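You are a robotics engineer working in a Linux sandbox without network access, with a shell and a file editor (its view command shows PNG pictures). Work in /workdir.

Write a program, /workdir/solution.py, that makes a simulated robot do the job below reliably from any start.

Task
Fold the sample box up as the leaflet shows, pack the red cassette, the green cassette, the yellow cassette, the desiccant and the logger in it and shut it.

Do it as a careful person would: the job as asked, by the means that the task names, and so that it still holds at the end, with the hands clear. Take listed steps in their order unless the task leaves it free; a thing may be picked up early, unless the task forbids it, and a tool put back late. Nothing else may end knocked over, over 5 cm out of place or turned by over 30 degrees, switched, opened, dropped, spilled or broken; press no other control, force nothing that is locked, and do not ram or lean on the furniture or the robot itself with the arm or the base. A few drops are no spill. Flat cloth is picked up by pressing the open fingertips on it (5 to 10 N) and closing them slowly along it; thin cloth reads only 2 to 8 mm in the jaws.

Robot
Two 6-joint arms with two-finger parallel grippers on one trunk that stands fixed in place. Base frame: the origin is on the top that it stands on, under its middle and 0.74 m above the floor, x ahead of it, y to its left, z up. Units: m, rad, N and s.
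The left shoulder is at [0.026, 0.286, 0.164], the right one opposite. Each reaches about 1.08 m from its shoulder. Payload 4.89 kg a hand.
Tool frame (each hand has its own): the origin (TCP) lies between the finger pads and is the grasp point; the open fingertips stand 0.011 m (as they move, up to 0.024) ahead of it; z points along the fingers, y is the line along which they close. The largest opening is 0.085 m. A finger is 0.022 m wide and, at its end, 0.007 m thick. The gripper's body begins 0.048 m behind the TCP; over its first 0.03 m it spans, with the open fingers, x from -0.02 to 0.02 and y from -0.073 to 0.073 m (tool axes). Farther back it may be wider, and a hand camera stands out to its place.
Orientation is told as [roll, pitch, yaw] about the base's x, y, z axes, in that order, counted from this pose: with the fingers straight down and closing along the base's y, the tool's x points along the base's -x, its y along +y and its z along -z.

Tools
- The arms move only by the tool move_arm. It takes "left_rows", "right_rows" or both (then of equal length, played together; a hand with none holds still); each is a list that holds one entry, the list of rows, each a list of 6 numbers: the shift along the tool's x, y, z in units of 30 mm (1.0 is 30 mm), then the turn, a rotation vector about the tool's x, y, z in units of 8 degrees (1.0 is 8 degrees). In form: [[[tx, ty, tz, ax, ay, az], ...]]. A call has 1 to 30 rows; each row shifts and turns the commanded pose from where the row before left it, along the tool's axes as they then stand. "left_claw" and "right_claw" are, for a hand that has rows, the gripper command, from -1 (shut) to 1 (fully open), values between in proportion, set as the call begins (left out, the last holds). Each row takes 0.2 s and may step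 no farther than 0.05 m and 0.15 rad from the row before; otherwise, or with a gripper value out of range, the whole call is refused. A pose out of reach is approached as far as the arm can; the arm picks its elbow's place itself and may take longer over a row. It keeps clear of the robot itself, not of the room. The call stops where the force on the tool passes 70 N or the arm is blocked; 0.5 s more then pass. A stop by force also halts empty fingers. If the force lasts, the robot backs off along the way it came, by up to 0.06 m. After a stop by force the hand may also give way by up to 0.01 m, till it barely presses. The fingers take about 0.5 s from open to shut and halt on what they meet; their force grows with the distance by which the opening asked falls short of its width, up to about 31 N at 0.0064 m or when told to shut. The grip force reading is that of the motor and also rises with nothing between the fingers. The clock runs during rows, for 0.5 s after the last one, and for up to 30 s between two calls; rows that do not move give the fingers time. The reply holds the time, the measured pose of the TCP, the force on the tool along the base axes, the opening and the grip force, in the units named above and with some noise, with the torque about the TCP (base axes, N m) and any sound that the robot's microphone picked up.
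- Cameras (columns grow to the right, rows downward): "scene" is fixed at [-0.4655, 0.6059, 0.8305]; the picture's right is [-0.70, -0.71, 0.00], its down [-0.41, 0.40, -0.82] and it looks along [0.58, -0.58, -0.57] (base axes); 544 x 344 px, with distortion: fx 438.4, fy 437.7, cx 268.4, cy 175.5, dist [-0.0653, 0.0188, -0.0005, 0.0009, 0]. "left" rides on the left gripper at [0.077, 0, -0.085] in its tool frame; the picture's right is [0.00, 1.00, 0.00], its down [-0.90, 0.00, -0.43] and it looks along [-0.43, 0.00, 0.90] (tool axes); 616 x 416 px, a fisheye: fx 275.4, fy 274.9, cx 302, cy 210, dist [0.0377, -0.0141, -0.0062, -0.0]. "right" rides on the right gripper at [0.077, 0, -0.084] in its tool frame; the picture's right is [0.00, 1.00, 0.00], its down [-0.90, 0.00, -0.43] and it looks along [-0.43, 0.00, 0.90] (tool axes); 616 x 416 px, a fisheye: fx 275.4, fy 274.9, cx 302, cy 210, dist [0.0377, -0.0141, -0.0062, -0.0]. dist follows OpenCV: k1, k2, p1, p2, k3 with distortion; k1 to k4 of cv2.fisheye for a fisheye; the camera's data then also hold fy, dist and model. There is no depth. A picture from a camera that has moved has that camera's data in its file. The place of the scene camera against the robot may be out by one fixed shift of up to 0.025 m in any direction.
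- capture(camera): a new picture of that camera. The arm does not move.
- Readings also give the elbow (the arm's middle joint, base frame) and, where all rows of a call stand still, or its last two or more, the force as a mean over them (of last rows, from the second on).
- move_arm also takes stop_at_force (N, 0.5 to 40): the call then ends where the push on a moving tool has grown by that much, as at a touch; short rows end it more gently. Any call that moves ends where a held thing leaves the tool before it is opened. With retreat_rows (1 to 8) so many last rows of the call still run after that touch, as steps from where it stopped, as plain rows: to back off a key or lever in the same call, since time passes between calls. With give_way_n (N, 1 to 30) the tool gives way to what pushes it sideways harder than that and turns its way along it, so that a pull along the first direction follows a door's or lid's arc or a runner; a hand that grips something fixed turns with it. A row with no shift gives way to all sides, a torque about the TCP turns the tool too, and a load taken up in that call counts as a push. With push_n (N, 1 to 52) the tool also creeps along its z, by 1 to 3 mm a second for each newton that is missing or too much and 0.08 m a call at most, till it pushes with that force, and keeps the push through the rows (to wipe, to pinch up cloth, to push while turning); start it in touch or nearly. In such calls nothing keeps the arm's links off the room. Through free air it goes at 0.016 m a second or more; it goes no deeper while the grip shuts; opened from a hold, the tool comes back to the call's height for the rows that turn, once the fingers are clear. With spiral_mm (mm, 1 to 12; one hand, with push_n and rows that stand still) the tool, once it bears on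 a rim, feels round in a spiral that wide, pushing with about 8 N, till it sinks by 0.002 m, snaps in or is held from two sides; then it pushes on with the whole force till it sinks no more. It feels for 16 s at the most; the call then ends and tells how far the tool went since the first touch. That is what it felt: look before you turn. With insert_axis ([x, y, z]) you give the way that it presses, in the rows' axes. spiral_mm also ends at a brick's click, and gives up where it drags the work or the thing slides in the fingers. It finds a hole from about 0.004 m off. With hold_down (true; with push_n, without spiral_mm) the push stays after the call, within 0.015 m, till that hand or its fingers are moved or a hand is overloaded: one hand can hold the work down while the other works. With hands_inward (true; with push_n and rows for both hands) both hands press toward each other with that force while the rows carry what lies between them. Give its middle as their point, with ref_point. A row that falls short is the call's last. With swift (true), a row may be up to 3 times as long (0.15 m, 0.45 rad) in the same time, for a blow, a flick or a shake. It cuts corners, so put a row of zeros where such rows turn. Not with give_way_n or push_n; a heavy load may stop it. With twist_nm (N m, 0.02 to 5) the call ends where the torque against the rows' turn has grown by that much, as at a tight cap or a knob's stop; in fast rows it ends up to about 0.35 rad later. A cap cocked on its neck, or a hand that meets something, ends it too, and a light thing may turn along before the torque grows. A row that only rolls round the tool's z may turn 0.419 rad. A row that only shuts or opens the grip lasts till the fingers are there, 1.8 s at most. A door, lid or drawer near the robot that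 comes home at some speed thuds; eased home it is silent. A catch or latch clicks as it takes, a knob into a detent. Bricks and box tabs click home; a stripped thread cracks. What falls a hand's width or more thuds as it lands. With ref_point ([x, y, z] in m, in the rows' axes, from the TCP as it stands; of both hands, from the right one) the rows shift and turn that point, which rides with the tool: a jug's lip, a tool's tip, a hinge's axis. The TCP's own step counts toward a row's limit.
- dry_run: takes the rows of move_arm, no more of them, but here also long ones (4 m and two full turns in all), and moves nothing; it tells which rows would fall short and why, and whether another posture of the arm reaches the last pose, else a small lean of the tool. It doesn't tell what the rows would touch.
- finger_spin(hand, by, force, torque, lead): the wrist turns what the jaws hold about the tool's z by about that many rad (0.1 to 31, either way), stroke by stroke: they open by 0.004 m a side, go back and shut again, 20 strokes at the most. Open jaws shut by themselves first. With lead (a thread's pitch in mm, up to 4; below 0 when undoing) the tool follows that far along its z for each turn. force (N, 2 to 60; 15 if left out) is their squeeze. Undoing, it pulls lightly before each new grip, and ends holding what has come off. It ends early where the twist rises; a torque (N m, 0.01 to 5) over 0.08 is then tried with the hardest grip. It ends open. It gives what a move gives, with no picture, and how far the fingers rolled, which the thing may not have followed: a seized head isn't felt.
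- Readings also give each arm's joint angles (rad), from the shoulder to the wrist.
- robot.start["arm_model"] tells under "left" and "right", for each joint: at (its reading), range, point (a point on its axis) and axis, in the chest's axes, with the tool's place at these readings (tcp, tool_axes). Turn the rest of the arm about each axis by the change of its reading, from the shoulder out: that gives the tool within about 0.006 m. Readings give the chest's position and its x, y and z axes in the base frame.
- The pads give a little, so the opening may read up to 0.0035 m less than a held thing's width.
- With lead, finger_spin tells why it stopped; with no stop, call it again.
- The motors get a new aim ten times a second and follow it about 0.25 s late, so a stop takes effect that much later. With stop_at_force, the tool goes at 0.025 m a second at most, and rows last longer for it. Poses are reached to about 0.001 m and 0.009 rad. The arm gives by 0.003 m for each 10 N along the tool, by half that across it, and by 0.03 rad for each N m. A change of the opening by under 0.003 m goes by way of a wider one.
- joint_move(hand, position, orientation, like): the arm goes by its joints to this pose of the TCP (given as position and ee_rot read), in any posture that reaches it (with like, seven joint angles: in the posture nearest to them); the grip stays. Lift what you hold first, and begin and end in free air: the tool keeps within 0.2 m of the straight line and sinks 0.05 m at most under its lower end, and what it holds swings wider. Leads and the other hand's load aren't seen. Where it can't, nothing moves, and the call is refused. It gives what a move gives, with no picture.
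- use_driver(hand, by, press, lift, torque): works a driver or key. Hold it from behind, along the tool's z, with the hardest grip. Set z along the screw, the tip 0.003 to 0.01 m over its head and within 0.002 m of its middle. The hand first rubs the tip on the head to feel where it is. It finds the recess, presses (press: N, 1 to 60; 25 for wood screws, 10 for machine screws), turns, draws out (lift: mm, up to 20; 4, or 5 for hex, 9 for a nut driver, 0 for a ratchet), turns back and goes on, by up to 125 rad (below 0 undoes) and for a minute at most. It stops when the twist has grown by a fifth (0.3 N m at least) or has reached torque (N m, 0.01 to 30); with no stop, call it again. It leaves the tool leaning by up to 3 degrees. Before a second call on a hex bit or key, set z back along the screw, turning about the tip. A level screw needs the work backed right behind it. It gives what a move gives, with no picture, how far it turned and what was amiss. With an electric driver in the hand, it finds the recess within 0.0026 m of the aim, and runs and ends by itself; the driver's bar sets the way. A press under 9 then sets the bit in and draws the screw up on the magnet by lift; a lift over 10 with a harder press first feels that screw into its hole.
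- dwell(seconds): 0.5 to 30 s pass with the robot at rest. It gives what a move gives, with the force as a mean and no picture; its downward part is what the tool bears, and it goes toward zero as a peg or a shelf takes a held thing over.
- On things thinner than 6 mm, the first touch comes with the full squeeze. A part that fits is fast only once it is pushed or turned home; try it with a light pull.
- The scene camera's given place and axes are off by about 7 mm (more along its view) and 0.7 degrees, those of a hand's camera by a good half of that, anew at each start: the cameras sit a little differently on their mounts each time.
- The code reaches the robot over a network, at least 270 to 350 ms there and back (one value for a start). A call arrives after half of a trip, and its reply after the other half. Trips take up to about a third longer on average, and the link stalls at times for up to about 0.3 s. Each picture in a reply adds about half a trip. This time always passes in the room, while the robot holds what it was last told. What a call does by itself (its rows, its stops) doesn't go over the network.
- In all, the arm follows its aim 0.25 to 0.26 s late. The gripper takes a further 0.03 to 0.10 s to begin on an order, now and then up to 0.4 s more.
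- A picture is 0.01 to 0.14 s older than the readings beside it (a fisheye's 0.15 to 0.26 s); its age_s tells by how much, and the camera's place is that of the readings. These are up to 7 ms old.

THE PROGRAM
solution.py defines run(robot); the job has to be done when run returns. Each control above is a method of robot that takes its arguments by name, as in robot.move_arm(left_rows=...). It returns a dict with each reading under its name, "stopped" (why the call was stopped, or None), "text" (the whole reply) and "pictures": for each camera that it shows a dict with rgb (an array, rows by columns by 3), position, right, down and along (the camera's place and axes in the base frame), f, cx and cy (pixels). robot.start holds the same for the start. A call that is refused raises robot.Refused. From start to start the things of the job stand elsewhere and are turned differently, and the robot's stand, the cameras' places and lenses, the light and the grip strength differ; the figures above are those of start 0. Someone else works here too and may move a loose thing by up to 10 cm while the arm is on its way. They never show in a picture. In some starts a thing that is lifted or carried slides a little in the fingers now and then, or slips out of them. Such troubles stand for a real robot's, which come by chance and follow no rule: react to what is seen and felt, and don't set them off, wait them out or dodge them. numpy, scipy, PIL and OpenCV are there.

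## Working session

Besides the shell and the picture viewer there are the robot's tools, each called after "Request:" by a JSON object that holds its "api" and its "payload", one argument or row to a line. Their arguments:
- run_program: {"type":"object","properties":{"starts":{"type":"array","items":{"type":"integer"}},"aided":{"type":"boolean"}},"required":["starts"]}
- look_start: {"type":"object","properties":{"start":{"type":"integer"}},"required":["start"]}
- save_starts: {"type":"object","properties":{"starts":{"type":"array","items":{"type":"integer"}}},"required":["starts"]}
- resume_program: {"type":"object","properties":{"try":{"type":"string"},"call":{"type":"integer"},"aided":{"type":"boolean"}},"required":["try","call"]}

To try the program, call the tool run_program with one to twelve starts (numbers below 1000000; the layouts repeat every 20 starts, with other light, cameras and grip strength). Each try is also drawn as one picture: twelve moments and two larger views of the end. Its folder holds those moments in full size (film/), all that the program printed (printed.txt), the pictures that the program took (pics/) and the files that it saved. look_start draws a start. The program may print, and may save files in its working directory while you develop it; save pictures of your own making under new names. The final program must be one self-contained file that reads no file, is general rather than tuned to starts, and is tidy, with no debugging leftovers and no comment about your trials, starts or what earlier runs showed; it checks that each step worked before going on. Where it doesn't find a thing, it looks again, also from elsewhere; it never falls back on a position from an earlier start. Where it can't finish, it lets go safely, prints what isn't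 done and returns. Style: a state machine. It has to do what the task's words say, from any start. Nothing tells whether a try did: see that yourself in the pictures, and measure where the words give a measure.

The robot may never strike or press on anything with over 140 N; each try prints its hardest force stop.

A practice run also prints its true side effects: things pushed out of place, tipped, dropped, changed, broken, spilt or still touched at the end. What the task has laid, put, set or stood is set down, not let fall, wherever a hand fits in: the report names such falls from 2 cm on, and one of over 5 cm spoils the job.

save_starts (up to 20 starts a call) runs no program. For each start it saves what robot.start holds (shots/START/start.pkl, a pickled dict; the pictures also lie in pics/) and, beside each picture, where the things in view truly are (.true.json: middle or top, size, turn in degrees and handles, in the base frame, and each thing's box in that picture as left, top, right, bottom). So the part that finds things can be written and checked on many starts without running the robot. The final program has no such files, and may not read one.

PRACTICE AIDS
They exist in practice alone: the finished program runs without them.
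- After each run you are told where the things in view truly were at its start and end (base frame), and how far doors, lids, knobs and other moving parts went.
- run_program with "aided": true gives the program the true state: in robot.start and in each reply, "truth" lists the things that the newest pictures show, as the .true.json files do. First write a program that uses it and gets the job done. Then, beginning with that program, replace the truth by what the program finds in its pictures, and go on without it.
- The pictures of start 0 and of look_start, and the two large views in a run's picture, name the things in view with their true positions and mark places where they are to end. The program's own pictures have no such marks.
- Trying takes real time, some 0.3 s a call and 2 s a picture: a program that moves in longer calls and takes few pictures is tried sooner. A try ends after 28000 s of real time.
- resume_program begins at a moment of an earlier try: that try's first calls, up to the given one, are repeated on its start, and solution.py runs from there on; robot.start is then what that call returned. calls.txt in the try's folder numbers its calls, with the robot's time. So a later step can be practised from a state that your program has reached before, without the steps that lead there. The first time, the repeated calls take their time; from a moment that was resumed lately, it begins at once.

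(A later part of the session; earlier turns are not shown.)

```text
truly, at the end (base frame, m): sample box middle [0.175, 0.104, 0.002], turned -180.0 degrees; sample box wall top middle [0.174, 0.188, 0.052], turned to 90.6 degrees (shut 90.0, open 0.0); sample box lid middle [0.175, 0.097, 0.051], turned to 92.8 degrees (shut 90.0, open 0.0); sample box lid flap middle [0.174, 0.18, 0.03], turned to 86.9 degrees (shut 90.0, open 0.0); sample box left lid wing middle [0.25, 0.101, 0.032], turned to 94.5 degrees (shut 90.0, open 0.0); sample box front wall middle [0.174, 0.191, 0.027], turned to 89.4 degrees (shut 90.0, open 0.0); sample box inner wall middle [0.174, 0.184, 0.027], turned to 88.6 degrees (shut 90.0, open 0.0); sample box left side middle [0.257, 0.105, 0.027], turned to 89.3 degrees (shut 90.0, open 0.0); sample box back wall middle [0.175, 0.017, 0.027], turned to 87.5 degrees (shut 90.0, open 0.0); sample box right side middle [0.093, 0.104, 0.027], turned to 89.3 degrees (shut 90.0, open 0.0); salt pot middle [0.459, 0.115, 0.03], turned -79.0 degrees; spare beaker middle [0.518, -0.005, 0.048], turned -93.0 degrees; leaflet middle [0.508, -0.349, 0.133], turned -89.0 degrees; weighing dish middle [0.579, 0.275, 0.012], turned -95.0 degrees
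truly, parts that move: sample box left front ear turns from 90 (shut) to 0 (open) degrees: -0 at the start, -0 to 161.2 on the way, 89.6 at the end; sample box inner wall turns from 90 (shut) to 0 (open) degrees: -0 at the start, -0 to 109.7 on the way, 88.6 at the end; sample box wall top turns from 90 (shut) to 0 (open) degrees: -0 at the start, -0 to 98.4 on the way, 90.6 at the end; sample box front wall turns from 90 (shut) to 0 (open) degrees: -0 at the start, -0 to 90.5 on the way, 89.4 at the end; sample box left side turns from 90 (shut) to 0 (open) degrees: -0 at the start, -0 to 130 on the way, 89.3 at the end; sample box right front ear turns from 90 (shut) to 0 (open) degrees: -0 at the start, -0 to 164.9 on the way, 89.6 at the end; sample box right side turns from 90 (shut) to 0 (open) degrees: 0 at the start, 0 to 128.4 on the way, 89.3 at the end; sample box back wall turns from 90 (shut) to 0 (open) degrees: -0 at the start, -0.4 to 90.5 on the way, 87.5 at the end
The box is folded, packed and shut.

start 76: the program ran to its end; ended at 1162 s after 497 calls; force stops 0; side effects: none; picture: runs/079_start76/film.png
truly, at the start (base frame, m): sample box middle [0.1, -0.197, 0.002], turned 146.0 degrees; red cassette middle [0.424, 0.288, 0.016], turned -178.0 degrees; sample box inside top [0.099, -0.199, 0.003], turned 146.0 degrees; green cassette middle [0.33, 0.047, 0.016], turned -79.0 degrees; yellow cassette middle [0.323, -0.029, 0.016], turned 163.0 degrees; desiccant middle [0.241, 0.223, 0.015], turned 35.0 degrees; logger middle [0.245, 0.0, 0.01], turned -55.0 degrees; leaflet middle [0.471, -0.271, 0.133], turned -91.0 degrees; sample box left front ear middle [0.252, -0.164, 0.002], turned to -0.0 degrees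 (shut 90.0, open 0.0); spare beaker middle [0.468, 0.045, 0.048], turned -93.0 degrees; salt pot middle [0.409, 0.165, 0.03], turned -79.0 degrees; weighing dish middle [0.529, 0.325, 0.012], turned -95.0 degrees; sample box left side middle [0.189, -0.257, 0.002], turned to -0.0 degrees (shut 90.0, open 0.0); sample box inner wall middle [0.194, -0.058, 0.002], turned to -0.0 degrees (shut 90.0, open 0.0); sample box wall top middle [0.179, -0.081, 0.002], turned to -0.0 degrees (shut 90.0, open 0.0); sample box front wall middle [0.163, -0.105, 0.002], turned to -0.0 degrees (shut 90.0, open 0.0)
truly, at the end (base frame, m): sample box middle [0.174, 0.103, 0.002], turned 180.0 degrees; sample box wall top middle [0.175, 0.187, 0.052], turned to 90.8 degrees (shut 90.0, open 0.0); sample box lid flap middle [0.175, 0.179, 0.03], turned to 86.9 degrees (shut 90.0, open 0.0); sample box lid middle [0.174, 0.096, 0.051], turned to 92.8 degrees (shut 90.0, open 0.0); sample box left lid wing middle [0.251, 0.099, 0.032], turned to 91.1 degrees (shut 90.0, open 0.0); sample box front wall middle [0.175, 0.19, 0.027], turned to 89.4 degrees (shut 90.0, open 0.0); sample box inner wall middle [0.175, 0.183, 0.027], turned to 88.4 degrees (shut 90.0, open 0.0); sample box left side middle [0.256, 0.103, 0.027], turned to 89.3 degrees (shut 90.0, open 0.0); sample box back wall middle [0.174, 0.016, 0.027], turned to 87.5 degrees (shut 90.0, open 0.0); salt pot middle [0.409, 0.165, 0.03], turned -79.0 degrees; leaflet middle [0.471, -0.271, 0.133], turned -91.0 degrees; sample box right side middle [0.093, 0.104, 0.027], turned to 89.9 degrees (shut 90.0, open 0.0); spare beaker middle [0.468, 0.045, 0.048], turned -93.0 degrees; weighing dish middle [0.529, 0.325, 0.012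], turned -95.0 degrees
truly, parts that move: sample box left front ear turns from 90 (shut) to 0 (open) degrees: -0 at the start, -0 to 161.3 on the way, 89.6 at the end; sample box left side turns from 90 (shut) to 0 (open) degrees: -0 at the start, -0 to 130 on the way, 89.3 at the end; sample box inner wall turns from 90 (shut) to 0 (open) degrees: -0 at the start, -0 to 109 on the way, 88.4 at the end; sample box wall top turns from 90 (shut) to 0 (open) degrees: -0 at the start, -0 to 97.8 on the way, 90.8 at the end; sample box front wall turns from 90 (shut) to 0 (open) degrees: -0 at the start, -0 to 92.9 on the way, 89.4 at the end; sample box right front ear turns from 90 (shut) to 0 (open) degrees: -0 at the start, -0 to 165.9 on the way, 89.6 at the end; sample box right side turns from 90 (shut) to 0 (open) degrees: 0 at the start, 0 to 130.2 on the way, 89.9 at the end; sample box back wall turns from 90 (shut) to 0 (open) degrees: -0 at the start, -0.2 to 90.5 on the way, 87.5 at the end
The box is folded, packed and shut.

start 77: the program ran to its end; ended at 1212 s after 514 calls; force stops 0; side effects: none; picture: runs/079_start77/film.png
truly, at the start (base frame, m): sample box middle [0.202, -0.196, 0.002], turned -168.0 degrees; red cassette middle [0.285, 0.248, 0.016], turned 138.0 degrees; sample box inside top [0.203, -0.197, 0.003], turned -168.0 degrees; green cassette middle [0.381, 0.025, 0.016], turned 82.0 degrees; yellow cassette middle [0.1, 0.103, 0.016], turned 149.0 degrees; desiccant middle [0.611, -0.01, 0.015], turned 17.0 degrees; logger middle [0.587, 0.164, 0.01], turned 20.0 degrees; leaflet middle [0.472, -0.314, 0.133], turned -84.0 degrees; weighing dish middle [0.579, 0.325, 0.012], turned -95.0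 degrees; salt pot middle [0.459, 0.165, 0.03], turned -79.0 degrees; spare beaker middle [0.518, 0.045, 0.048], turned -93.0 degrees; sample box left back ear middle [0.33, -0.281, 0.002], turned to 0.0 degrees (shut 90.0, open 0.0); sample box left side middle [0.307, -0.173, 0.002], turned to 0.0 degrees (shut 90.0, open 0.0); sample box left lid wing middle [0.344, -0.391, 0.002], turned to 0.0 degrees (shut 90.0, open 0.0); sample box left front ear middle [0.282, -0.063, 0.002], turned to -0.0 degrees (shut 90.0, open 0.0); sample box back wall middle [0.227, -0.305, 0.002], turned to -0.0 degrees (shut 90.0, open 0.0)
truly, at the end (base frame, m): sample box middle [0.174, 0.103, 0.002], turned 179.0 degrees; sample box wall top middle [0.175, 0.186, 0.052], turned to 90.8 degrees (shut 90.0, open 0.0); sample box lid flap middle [0.175, 0.178, 0.031], turned to 87.0 degrees (shut 90.0, open 0.0); sample box lid middle [0.174, 0.096, 0.051], turned to 92.6 degrees (shut 90.0, open 0.0); sample box left lid wing middle [0.251, 0.098, 0.032], turned to 91.5 degrees (shut 90.0, open 0.0); sample box front wall middle [0.175, 0.19, 0.027], turned to 89.4 degrees (shut 90.0, open 0.0); sample box inner wall middle [0.175, 0.183, 0.027], turned to 88.3 degrees (shut 90.0, open 0.0); sample box left side middle [0.256, 0.102, 0.027], turned to 89.3 degrees (shut 90.0, open 0.0); sample box back wall middle [0.173, 0.015, 0.027], turned to 87.5 degrees (shut 90.0, open 0.0); salt pot middle [0.459, 0.165, 0.03], turned -79.0 degrees; sample box right lid wing middle [0.098, 0.1, 0.032], turned to 93.0 degrees (shut 90.0, open 0.0); sample box right side middle [0.093, 0.104, 0.027], turned to 89.9 degrees (shut 90.0, open 0.0); leaflet middle [0.472, -0.314, 0.133],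 turned -84.0 degrees; spare beaker middle [0.518, 0.045, 0.048], turned -93.0 degrees; weighing dish middle [0.579, 0.325, 0.012], turned -95.0 degrees
truly, parts that move: sample box left back ear turns from 90 (shut) to 0 (open) degrees: 0 at the start, 0 to 162.5 on the way, 89.4 at the end; sample box left side turns from 90 (shut) to 0 (open) degrees: 0 at the start, 0 to 131.4 on the way, 89.3 at the end; sample box left lid wing turns from 90 (shut) to 0 (open) degrees: 0 at the start, 0 to 156.4 on the way, 91.5 at the end; sample box left front ear turns from 90 (shut) to 0 (open) degrees: -0 at the start, -0 to 161.4 on the way, 89.6 at the end; sample box back wall turns from 90 (shut) to 0 (open) degrees: -0 at the start, -0.5 to 90.5 on the way, 87.5 at the end; sample box front wall turns from 90 (shut) to 0 (open) degrees: -0 at the start, -0 to 90.5 on the way, 89.4 at the end; sample box wall top turns from 90 (shut) to 0 (open) degrees: -0 at the start, -0 to 98.9 on the way, 90.8 at the end; sample box inner wall turns from 90 (shut) to 0 (open) degrees: 0 at the start, 0 to 108.7 on the way, 88.3 at the end
The box is folded, packed and shut.

start 78: the program ran to its end; ended at 1213 s after 528 calls; force stops 0; side effects: none; picture: runs/079_start78/film.png
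truly, at the start (base frame, m): sample box middle [0.177, -0.224, 0.002], turned 156.0 degrees; red cassette middle [0.383, 0.092, 0.016], turned -117.0 degrees; sample box inside top [0.176, -0.226, 0.003], turned 156.0 degrees; green cassette middle [0.599, 0.077, 0.016], turned 144.0 degrees; yellow cassette middle [0.246, 0.077, 0.016], turned 26.0 degrees; desiccant middle [0.365, 0.222, 0.015], turned 15.0 degrees; logger middle [0.46, 0.248, 0.01], turned -109.0 degrees; leaflet middle [0.466, -0.286, 0.133], turned -85.0 degrees; salt pot middle [0.459, 0.115, 0.03], turned -79.0 degrees; weighing dish middle [0.579, 0.275, 0.012], turned -95.0 degrees; spare beaker middle [0.518, -0.005, 0.048], turned -93.0 degrees; sample box left front ear middle [0.32, -0.164, 0.002], turned to -0.0 degrees (shut 90.0, open 0.0); sample box left side middle [0.275, -0.267, 0.002], turned to 0.0 degrees (shut 90.0, open 0.0); sample box inner wall middle [0.245, -0.07, 0.002], turned to 0.0 degrees (shut 90.0, open 0.0); sample box wall top middle [0.234, -0.096, 0.002], turned to -0.0 degrees (shut 90.0, open 0.0); sample box front wall middle [0.222, -0.122, 0.002], turned to -0.0 degrees (shut 90.0, open 0.0)
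truly, at the end (base frame, m): sample box wall top middle [0.174, 0.191, 0.052], turned to 86.1 degrees (shut 90.0, open 0.0); sample box lid middle [0.174, 0.1, 0.051], turned to 92.8 degrees (shut 90.0, open 0.0); sample box lid flap middle [0.174, 0.183, 0.03], turned to 86.9 degrees (shut 90.0, open 0.0); sample box left lid wing middle [0.25, 0.104, 0.032], turned to 92.7 degrees (shut 90.0, open 0.0); sample box inner wall middle [0.174, 0.187, 0.027], turned to 93.0 degrees (shut 90.0, open 0.0); sample box front wall middle [0.174, 0.194, 0.027], turned to 89.4 degrees (shut 90.0, open 0.0); sample box left side middle [0.256, 0.108, 0.027], turned to 89.4 degrees (shut 90.0, open 0.0); sample box back wall middle [0.175, 0.02, 0.027], turned to 87.5 degrees (shut 90.0, open 0.0); sample box right side middle [0.093, 0.107, 0.027], turned to 90.2 degrees (shut 90.0, open 0.0); leaflet middle [0.466, -0.286, 0.133], turned -85.0 degrees; salt pot middle [0.459, 0.115, 0.03], turned -79.0 degrees; spare beaker middle [0.518, -0.005, 0.048], turned -93.0 degrees; weighing dish middle [0.579, 0.275, 0.012], turned -95.0 degrees
truly, parts that move: sample box left front ear turns from 90 (shut) to 0 (open) degrees: -0 at the start, -0 to 160.7 on the way, 89.6 at the end; sample box left side turns from 90 (shut) to 0 (open) degrees: 0 at the start, 0 to 129.1 on the way, 89.4 at the end; sample box inner wall turns from 90 (shut) to 0 (open) degrees: 0 at the start, -0.9 to 109.3 on the way, 93 at the end; sample box wall top turns from 90 (shut) to 0 (open) degrees: -0 at the start, -0.8 to 98.9 on the way, 86.1 at the end; sample box front wall turns from 90 (shut) to 0 (open) degrees: -0 at the start, -0 to 90.5 on the way, 89.4 at the end; sample box right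 front ear turns from 90 (shut) to 0 (open) degrees: -0 at the start, -0 to 164.4 on the way, 89.6 at the end; sample box right side turns from 90 (shut) to 0 (open) degrees: 0 at the start, 0 to 127.8 on the way, 90.2 at the end; sample box back wall turns from 90 (shut) to 0 (open) degrees: -0 at the start, -0.4 to 90.5 on the way, 87.5 at the end
pack: stopped in row 28 (left hand): the held thing left the tool; the commanded pose is now the measured one
The box is folded, packed and shut.

start 79: the program ran to its end; ended at 1187 s after 500 calls; force stops 0; side effects: none; picture: runs/079_start79/film.png
truly, at the start (base frame, m): sample box middle [0.143, -0.179, 0.002], turned 145.0 degrees; red cassette middle [0.552, 0.275, 0.016], turned 75.0 degrees; sample box inside top [0.142, -0.18, 0.003], turned 145.0 degrees; green cassette middle [0.208, 0.334, 0.016], turned -88.0 degrees; yellow cassette middle [0.267, 0.227, 0.016], turned -78.0 degrees; desiccant middle [0.404, 0.043, 0.015], turned -24.0 degrees; logger middle [0.093, 0.11, 0.01], turned 111.0 degrees; spare beaker middle [0.518, 0.095, 0.048], turned -93.0 degrees; leaflet middle [0.443, -0.24, 0.133], turned -84.0 degrees; salt pot middle [0.459, 0.215, 0.03], turned -79.0 degrees; weighing dish middle [0.579, 0.375, 0.012], turned -95.0 degrees; sample box left front ear middle [0.294, -0.148, 0.002], turned to -0.0 degrees (shut 90.0, open 0.0); sample box inner wall middle [0.24, -0.042, 0.002], turned to -0.0 degrees (shut 90.0, open 0.0); sample box wall top middle [0.223, -0.064, 0.002], turned to -0.0 degrees (shut 90.0, open 0.0); sample box front wall middle [0.207, -0.088, 0.002], turned to -0.0 degrees (shut 90.0, open 0.0)
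truly, at the end (base frame, m): sample box middle [0.176, 0.103, 0.002], turned -180.0 degrees; sample box wall top middle [0.176, 0.187, 0.052], turned to 90.7 degrees (shut 90.0, open 0.0); sample box lid flap middle [0.176, 0.178, 0.031], turned to 87.1 degrees (shut 90.0, open 0.0); sample box lid middle [0.176, 0.096, 0.052], turned to 92.5 degrees (shut 90.0, open 0.0); sample box left lid wing middle [0.252, 0.1, 0.032], turned to 92.9 degrees (shut 90.0, open 0.0); sample box front wall middle [0.176, 0.19, 0.027], turned to 89.4 degrees (shut 90.0, open 0.0); sample box inner wall middle [0.176, 0.183, 0.027], turned to 88.4 degrees (shut 90.0, open 0.0); sample box left side middle [0.258, 0.104, 0.027], turned to 89.4 degrees (shut 90.0, open 0.0); leaflet middle [0.443, -0.24, 0.133], turned -84.0 degrees; sample box back wall middle [0.177, 0.015, 0.027], turned to 87.5 degrees (shut 90.0, open 0.0); sample box right lid wing middle [0.1, 0.099, 0.032], turned to 93.4 degrees (shut 90.0, open 0.0); salt pot middle [0.459, 0.215, 0.03], turned -79.0 degrees; sample box right side middle [0.094, 0.103, 0.027], turned to 89.3 degrees (shut 90.0, open 0.0); spare beaker middle [0.518, 0.095, 0.048], turned -93.0 degrees
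truly, parts that move: sample box left front ear turns from 90 (shut) to 0 (open) degrees: -0 at the start, -0 to 163.8 on the way, 89.6 at the end; sample box inner wall turns from 90 (shut) to 0 (open) degrees: -0 at the start, -0 to 109.2 on the way, 88.4 at the end; sample box wall top turns from 90 (shut) to 0 (open) degrees: -0 at the start, -0 to 97.9 on the way, 90.7 at the end; sample box front wall turns from 90 (shut) to 0 (open) degrees: -0 at the start, -0 to 90.5 on the way, 89.4 at the end; sample box left side turns from 90 (shut) to 0 (open) degrees: -0 at the start, -0 to 131.2 on the way, 89.4 at the end; sample box right front ear turns from 90 (shut) to 0 (open) degrees: -0 at the start, -0 to 164.5 on the way, 89.6 at the end; sample box right side turns from 90 (shut) to 0 (open) degrees: 0 at the start, 0 to 128.3 on the way, 89.3 at the end; sample box back wall turns from 90 (shut) to 0 (open) degrees: -0 at the start, -0.1 to 90.5 on the way, 87.5 at the end
The box is folded, packed and shut.

start 87: the program ran to its end; ended at 1145 s after 496 calls; force stops 0; side effects: none; picture: runs/079_start87/film.png
truly, at the start (base frame, m): sample box middle [0.178, -0.228, 0.002], turned 173.0 degrees; red cassette middle [0.364, 0.276, 0.016], turned -160.0 degrees; sample box inside top [0.177, -0.23, 0.003], turned 173.0 degrees; green cassette middle [0.198, 0.09, 0.016], turned -166.0 degrees; yellow cassette middle [0.156, 0.221, 0.016], turned -150.0 degrees; desiccant middle [0.427, -0.124, 0.015], turned -119.0 degrees; logger middle [0.539, 0.094, 0.01], turned -51.0 degrees; spare beaker middle [0.518, -0.005, 0.048], turned -93.0 degrees; leaflet middle [0.458, -0.389, 0.133], turned -99.0 degrees; weighing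 dish middle [0.579, 0.275, 0.012], turned -95.0 degrees; salt pot middle [0.459, 0.115, 0.03], turned -79.0 degrees; sample box left front ear middle [0.296, -0.129, 0.002], turned to -0.0 degrees (shut 90.0, open 0.0); sample box left side middle [0.284, -0.241, 0.002], turned to 0.0 degrees (shut 90.0, open 0.0); sample box left back ear middle [0.271, -0.351, 0.002], turned to 0.0 degrees (shut 90.0, open 0.0); sample box front wall middle [0.19, -0.117, 0.002], turned to -0.0 degrees (shut 90.0, open 0.0); sample box wall top middle [0.194, -0.089, 0.002], turned to -0.0 degrees (shut 90.0, open 0.0)
truly, at the end (base frame, m): sample box wall top middle [0.175, 0.188, 0.051], turned to 91.6 degrees (shut 90.0, open 0.0); sample box lid middle [0.176, 0.098, 0.051], turned to 93.1 degrees (shut 90.0, open 0.0); sample box lid flap middle [0.175, 0.18, 0.029], turned to 86.6 degrees (shut 90.0, open 0.0); sample box left lid wing middle [0.253, 0.102, 0.031], turned to 91.1 degrees (shut 90.0, open 0.0); sample box front wall middle [0.175, 0.192, 0.027], turned to 89.4 degrees (shut 90.0, open 0.0); sample box inner wall middle [0.175, 0.185, 0.027], turned to 87.5 degrees (shut 90.0, open 0.0); sample box left side middle [0.258, 0.106, 0.027], turned to 89.4 degrees (shut 90.0, open 0.0); sample box back wall middle [0.177, 0.017, 0.027], turned to 87.5 degrees (shut 90.0, open 0.0); sample box right lid wing middle [0.1, 0.1, 0.031], turned to 92.3 degrees (shut 90.0, open 0.0); sample box right side middle [0.094, 0.104, 0.027], turned to 90.2 degrees (shut 90.0, open 0.0); salt pot middle [0.459, 0.115, 0.03], turned -79.0 degrees; spare beaker middle [0.518, -0.005, 0.048], turned -93.0 degrees; leaflet middle [0.458, -0.389, 0.133], turned -99.0 degrees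; weighing dish middle [0.579, 0.275, 0.012], turned -95.0 degrees
truly, parts that move: sample box left front ear turns from 90 (shut) to 0 (open) degrees: -0 at the start, -0 to 162 on the way, 89.6 at the end; sample box left side turns from 90 (shut) to 0 (open) degrees: 0 at the start, 0 to 130.2 on the way, 89.4 at the end; sample box left back ear turns from 90 (shut) to 0 (open) degrees: 0 at the start, 0 to 162.8 on the way, 89.4 at the end; sample box front wall turns from 90 (shut) to 0 (open) degrees: -0 at the start, -0.1 to 90.5 on the way, 89.4 at the end; sample box wall top turns from 90 (shut) to 0 (open) degrees: -0 at the start, -0 to 97.9 on the way, 91.6 at the end; sample box inner wall turns from 90 (shut) to 0 (open) degrees: 0 at the start, 0 to 109.3 on the way, 87.5 at the end; sample box right front ear turns from 90 (shut) to 0 (open) degrees: -0 at the start, -0 to 164.9 on the way, 89.6 at the end; sample box right side turns from 90 (shut) to 0 (open) degrees: 0 at the start, 0 to 130 on the way, 90.2 at the end
The box is folded, packed and shut.

start 84: the program ran to its end; ended at 1275 s after 555 calls; force stops 0; side effects: none; picture: runs/079_start84/film.png
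truly, at the start (base frame, m): sample box middle [0.066, -0.204, 0.002], turned 135.0 degrees; red cassette middle [0.115, 0.13, 0.016], turned -46.0 degrees; sample box inside top [0.065, -0.206, 0.003], turned 135.0 degrees; green cassette middle [0.396, 0.325, 0.016], turned -2.0 degrees; yellow cassette middle [0.235, 0.053, 0.016], turned 36.0 degrees; desiccant middle [0.243, -0.073, 0.015], turned 76.0 degrees; logger middle [0.203, 0.183, 0.01], turned 169.0 degrees; leaflet middle [0.405, -0.261, 0.133], turned -83.0 degrees; spare beaker middle [0.418, 0.045, 0.048], turned -93.0 degrees; salt pot middle [0.359, 0.165, 0.03], turned -79.0 degrees; weighing dish middle [0.479, 0.325, 0.012], turned -95.0 degrees; sample box left front ear middle [0.221, -0.199, 0.002], turned to -0.0 degrees (shut 90.0, open 0.0); sample box inner wall middle [0.184, -0.085, 0.002], turned to -0.0 degrees (shut 90.0, open 0.0); sample box wall top middle [0.165, -0.105, 0.002], turned to -0.0 degrees (shut 90.0, open 0.0); sample box front wall middle [0.145, -0.125, 0.002], turned to -0.0 degrees (shut 90.0, open 0.0); sample box left side middle [0.142, -0.279, 0.002], turned to -0.0 degrees (shut 90.0, open 0.0)
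truly, at the end (base frame, m): sample box wall top middle [0.175, 0.189, 0.052], turned to 90.1 degrees (shut 90.0, open 0.0); sample box lid middle [0.175, 0.099, 0.051], turned to 93.2 degrees (shut 90.0, open 0.0); sample box left lid wing middle [0.251, 0.102, 0.031], turned to 92.6 degrees (shut 90.0, open 0.0); sample box lid flap middle [0.175, 0.181, 0.029], turned to 86.5 degrees (shut 90.0, open 0.0); sample box front wall middle [0.175, 0.193, 0.027], turned to 89.4 degrees (shut 90.0, open 0.0); sample box inner wall middle [0.175, 0.186, 0.027], turned to 89.1 degrees (shut 90.0, open 0.0); sample box left side middle [0.257, 0.106, 0.027], turned to 89.5 degrees (shut 90.0, open 0.0); salt pot middle [0.359, 0.165, 0.03], turned -79.0 degrees; leaflet middle [0.406, -0.261, 0.133], turned -83.0 degrees; sample box back wall middle [0.175, 0.018, 0.027], turned to 87.5 degrees (shut 90.0, open 0.0); spare beaker middle [0.418, 0.045, 0.048], turned -93.0 degrees; sample box right side middle [0.094, 0.106, 0.027], turned to 90.7 degrees (shut 90.0, open 0.0); weighing dish middle [0.479, 0.325, 0.012], turned -95.0 degrees
truly, parts that move: sample box left front ear turns from 90 (shut) to 0 (open) degrees: -0 at the start, -0.1 to 159.8 on the way, 89.6 at the end; sample box inner wall turns from 90 (shut) to 0 (open) degrees: -0 at the start, -0 to 109.1 on the way, 89.1 at the end; sample box wall top turns from 90 (shut) to 0 (open) degrees: -0 at the start, -0 to 98.9 on the way, 90.1 at the end; sample box front wall turns from 90 (shut) to 0 (open) degrees: -0 at the start, -0 to 90.5 on the way, 89.4 at the end; sample box left side turns from 90 (shut) to 0 (open) degrees: -0 at the start, -0 to 129.2 on the way, 89.5 at the end; sample box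 right front ear turns from 90 (shut) to 0 (open) degrees: -0 at the start, -0 to 166.4 on the way, 89.6 at the end; sample box right side turns from 90 (shut) to 0 (open) degrees: 0 at the start, 0 to 128.3 on the way, 90.7 at the end; sample box back wall turns from 90 (shut) to 0 (open) degrees: -0 at the start, -0.3 to 90.5 on the way, 87.5 at the end
The box is folded, packed and shut.

start 90: the program ran to its end; ended at 1295 s after 545 calls; force stops 0; side effects: none; picture: runs/079_start90/film.png
truly, at the start (base frame, m): sample box middle [0.2, -0.25, 0.002], turned 177.0 degrees; red cassette middle [0.479, 0.24, 0.016], turned 9.0 degrees; sample box inside top [0.2, -0.252, 0.003], turned 177.0 degrees; green cassette middle [0.296, 0.186, 0.016], turned 145.0 degrees; yellow cassette middle [0.265, -0.022, 0.016], turned 72.0 degrees; desiccant middle [0.304, 0.11, 0.015], turned 74.0 degrees; logger middle [0.556, 0.135, 0.01], turned -51.0 degrees; salt pot middle [0.459, 0.115, 0.03], turned -79.0 degrees; weighing dish middle [0.579, 0.275, 0.012], turned -95.0 degrees; leaflet middle [0.454, -0.285, 0.133], turned -90.0 degrees; spare beaker middle [0.518, -0.005, 0.048], turned -93.0 degrees; sample box left front ear middle [0.313, -0.144, 0.002], turned to -0.0 degrees (shut 90.0, open 0.0); sample box left side middle [0.307, -0.256, 0.002], turned to 0.0 degrees (shut 90.0, open 0.0)
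truly, at the end (base frame, m): sample box wall top middle [0.175, 0.188, 0.051], turned to 92.0 degrees (shut 90.0, open 0.0); sample box lid middle [0.175, 0.097, 0.051], turned to 92.6 degrees (shut 90.0, open 0.0); sample box lid flap middle [0.175, 0.18, 0.031], turned to 87.0 degrees (shut 90.0, open 0.0); sample box left lid wing middle [0.251, 0.101, 0.032], turned to 92.7 degrees (shut 90.0, open 0.0); sample box front wall middle [0.175, 0.191, 0.027], turned to 89.4 degrees (shut 90.0, open 0.0); sample box inner wall middle [0.175, 0.184, 0.027], turned to 87.2 degrees (shut 90.0, open 0.0); sample box left side middle [0.257, 0.105, 0.027], turned to 90.0 degrees (shut 90.0, open 0.0); sample box back wall middle [0.176, 0.017, 0.027], turned to 87.5 degrees (shut 90.0, open 0.0); sample box right lid wing middle [0.1, 0.1, 0.032], turned to 94.1 degrees (shut 90.0, open 0.0); leaflet middle [0.454, -0.285, 0.133], turned -90.0 degrees; sample box right side middle [0.093, 0.104, 0.027], turned to 89.5 degrees (shut 90.0, open 0.0); salt pot middle [0.459, 0.115, 0.03], turned -79.0 degrees; spare beaker middle [0.518, -0.005, 0.048], turned -93.0 degrees; weighing dish middle [0.579, 0.275, 0.012], turned -95.0 degrees
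truly, parts that move: sample box left front ear turns from 90 (shut) to 0 (open) degrees: -0 at the start, -0 to 159.3 on the way, 89.6 at the end; sample box left side turns from 90 (shut) to 0 (open) degrees: 0 at the start, 0 to 128.9 on the way, 90 at the end; sample box front wall turns from 90 (shut) to 0 (open) degrees: -0 at the start, -0.2 to 90.5 on the way, 89.4 at the end; sample box wall top turns from 90 (shut) to 0 (open) degrees: -0 at the start, -0 to 98.3 on the way, 92 at the end; sample box inner wall turns from 90 (shut) to 0 (open) degrees: 0 at the start, 0 to 109.4 on the way, 87.2 at the end; sample box right front ear turns from 90 (shut) to 0 (open) degrees: -0 at the start, -0 to 164.7 on the way, 89.6 at the end; sample box right side turns from 90 (shut) to 0 (open) degrees: 0 at the start, 0 to 127.5 on the way, 89.5 at the end; sample box back wall turns from 90 (shut) to 0 (open) degrees: -0 at the start, -0.2 to 90.5 on the way, 87.5 at the end
raise_front_wall: not folded far enough: front wall
The box is folded, packed and shut.

start 81: the program ran to its end; ended at 1300 s after 566 calls; force stops 0; side effects: none; picture: runs/079_start81/film.png
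truly, at the start (base frame, m): sample box middle [0.104, -0.228, 0.002], turned -178.0 degrees; red cassette middle [0.287, 0.042, 0.016], turned 123.0 degrees; green cassette middle [0.532, 0.114, 0.016], turned -6.0 degrees; yellow cassette middle [0.54, 0.029, 0.016], turned 153.0 degrees; desiccant middle [0.445, 0.213, 0.015], turned -14.0 degrees; logger middle [0.331, 0.227, 0.01], turned -66.0 degrees; weighing dish middle [0.529, 0.225, 0.012], turned -95.0 degrees; spare beaker middle [0.468, -0.055, 0.048], turned -93.0 degrees; leaflet middle [0.391, -0.446, 0.133], turned -92.0 degrees; salt pot middle [0.409, 0.065, 0.03], turned -79.0 degrees; sample box left side middle [0.211, -0.224, 0.002], turned to 0.0 degrees (shut 90.0, open 0.0); sample box left back ear middle [0.215, -0.335, 0.002], turned to 0.0 degrees (shut 90.0, open 0.0); sample box left front ear middle [0.206, -0.112, 0.002], turned to -0.0 degrees (shut 90.0, open 0.0); sample box left lid wing middle [0.209, -0.446, 0.002], turned to 0.0 degrees (shut 90.0, open 0.0)
truly, at the end (base frame, m): sample box middle [0.176, 0.116, 0.002], turned -178.0 degrees; logger middle [0.197, 0.143, 0.013], turned -177.0 degrees; sample box left lid wing middle [0.252, 0.116, 0.053], turned to 92.0 degrees (shut 90.0, open 0.0); sample box lid middle [0.176, 0.105, 0.071], turned to 79.8 degrees (shut 90.0, open 0.0); sample box left side middle [0.258, 0.119, 0.027], turned to 89.7 degrees (shut 90.0, open 0.0); sample box lid flap middle [0.173, 0.19, 0.071], turned to 89.0 degrees (shut 90.0, open 0.0); sample box back wall middle [0.179, 0.028, 0.027], turned to 86.2 degrees (shut 90.0, open 0.0); sample box wall top middle [0.173, 0.2, 0.051], turned to 95.0 degrees (shut 90.0, open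 0.0); sample box front wall middle [0.173, 0.203, 0.027], turned to 89.4 degrees (shut 90.0, open 0.0); salt pot middle [0.409, 0.065, 0.03], turned -79.0 degrees; sample box right side middle [0.094, 0.113, 0.027], turned to 89.7 degrees (shut 90.0, open 0.0); spare beaker middle [0.468, -0.055, 0.048], turned -93.0 degrees; weighing dish middle [0.529, 0.225, 0.012], turned -95.0 degrees; leaflet middle [0.391, -0.446, 0.133], turned -92.0 degrees
truly, parts that move: sample box left side turns from 90 (shut) to 0 (open) degrees: 0 at the start, 0 to 130.6 on the way, 89.7 at the end; sample box left back ear turns from 90 (shut) to 0 (open) degrees: 0 at the start, 0 to 162.4 on the way, 89.4 at the end; sample box left front ear turns from 90 (shut) to 0 (open) degrees: -0 at the start, -0 to 162.5 on the way, 89.6 at the end; sample box left lid wing turns from 90 (shut) to 0 (open) degrees: 0 at the start, 0 to 156.9 on the way, 92 at the end; sample box front wall turns from 90 (shut) to 0 (open) degrees: -0 at the start, -0 to 90.5 on the way, 89.4 at the end; sample box wall top turns from 90 (shut) to 0 (open) degrees: -0 at the start, -0 to 98.6 on the way, 95 at the end; sample box inner wall turns from 90 (shut) to 0 (open) degrees: 0 at the start, 0 to 109.9 on the way, 84.2 at the end; sample box right front ear turns from 90 (shut) to 0 (open) degrees: -0 at the start, -0 to 164.9 on the way, 89.6 at the end
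shut: the lid has not stayed shut
shut: something is in the way of the fingers
shut: something is in the way of the fingers
shut: something is in the way of the fingers
shut: something is in the way of the fingers
Not done: shut and what follows it.
```

```bash
cd /workdir && ls && wc -l src/*.py && ls runs | tail -30 && cat runs/079_start81/printed.txt | tail -30
```

```text
dev
l.sh
last.sh
m.sh
mon.sh
pics
runs
shots
sol_074.py
sol_079.py
solution.py
src
src_071
src_074
start0
v
   52 src/a_geom.py
   84 src/b_model.py
  190 src/c_vision.py
  192 src/d_items.py
  166 src/e_arms.py
  396 src/f_job.py
  490 src/g_states.py
 1570 total
071_start52
072_start31
073_start31
074_start60
074_start61
074_start62
074_start63
074_start64
074_start65
074_start66
074_start68
074_start69
074_start70
074_start71
075_start64
076_start64
077_start64
078_start64
079_start72
079_start73
079_start74
079_start75
079_start76
079_start77
079_start78
079_start79
079_start81
079_start84
079_start87
079_start90
shut: the lid has not stayed shut
shut: something is in the way of the fingers
shut: something is in the way of the fingers
shut: something is in the way of the fingers
shut: something is in the way of the fingers
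Not done: shut and what follows it.
```

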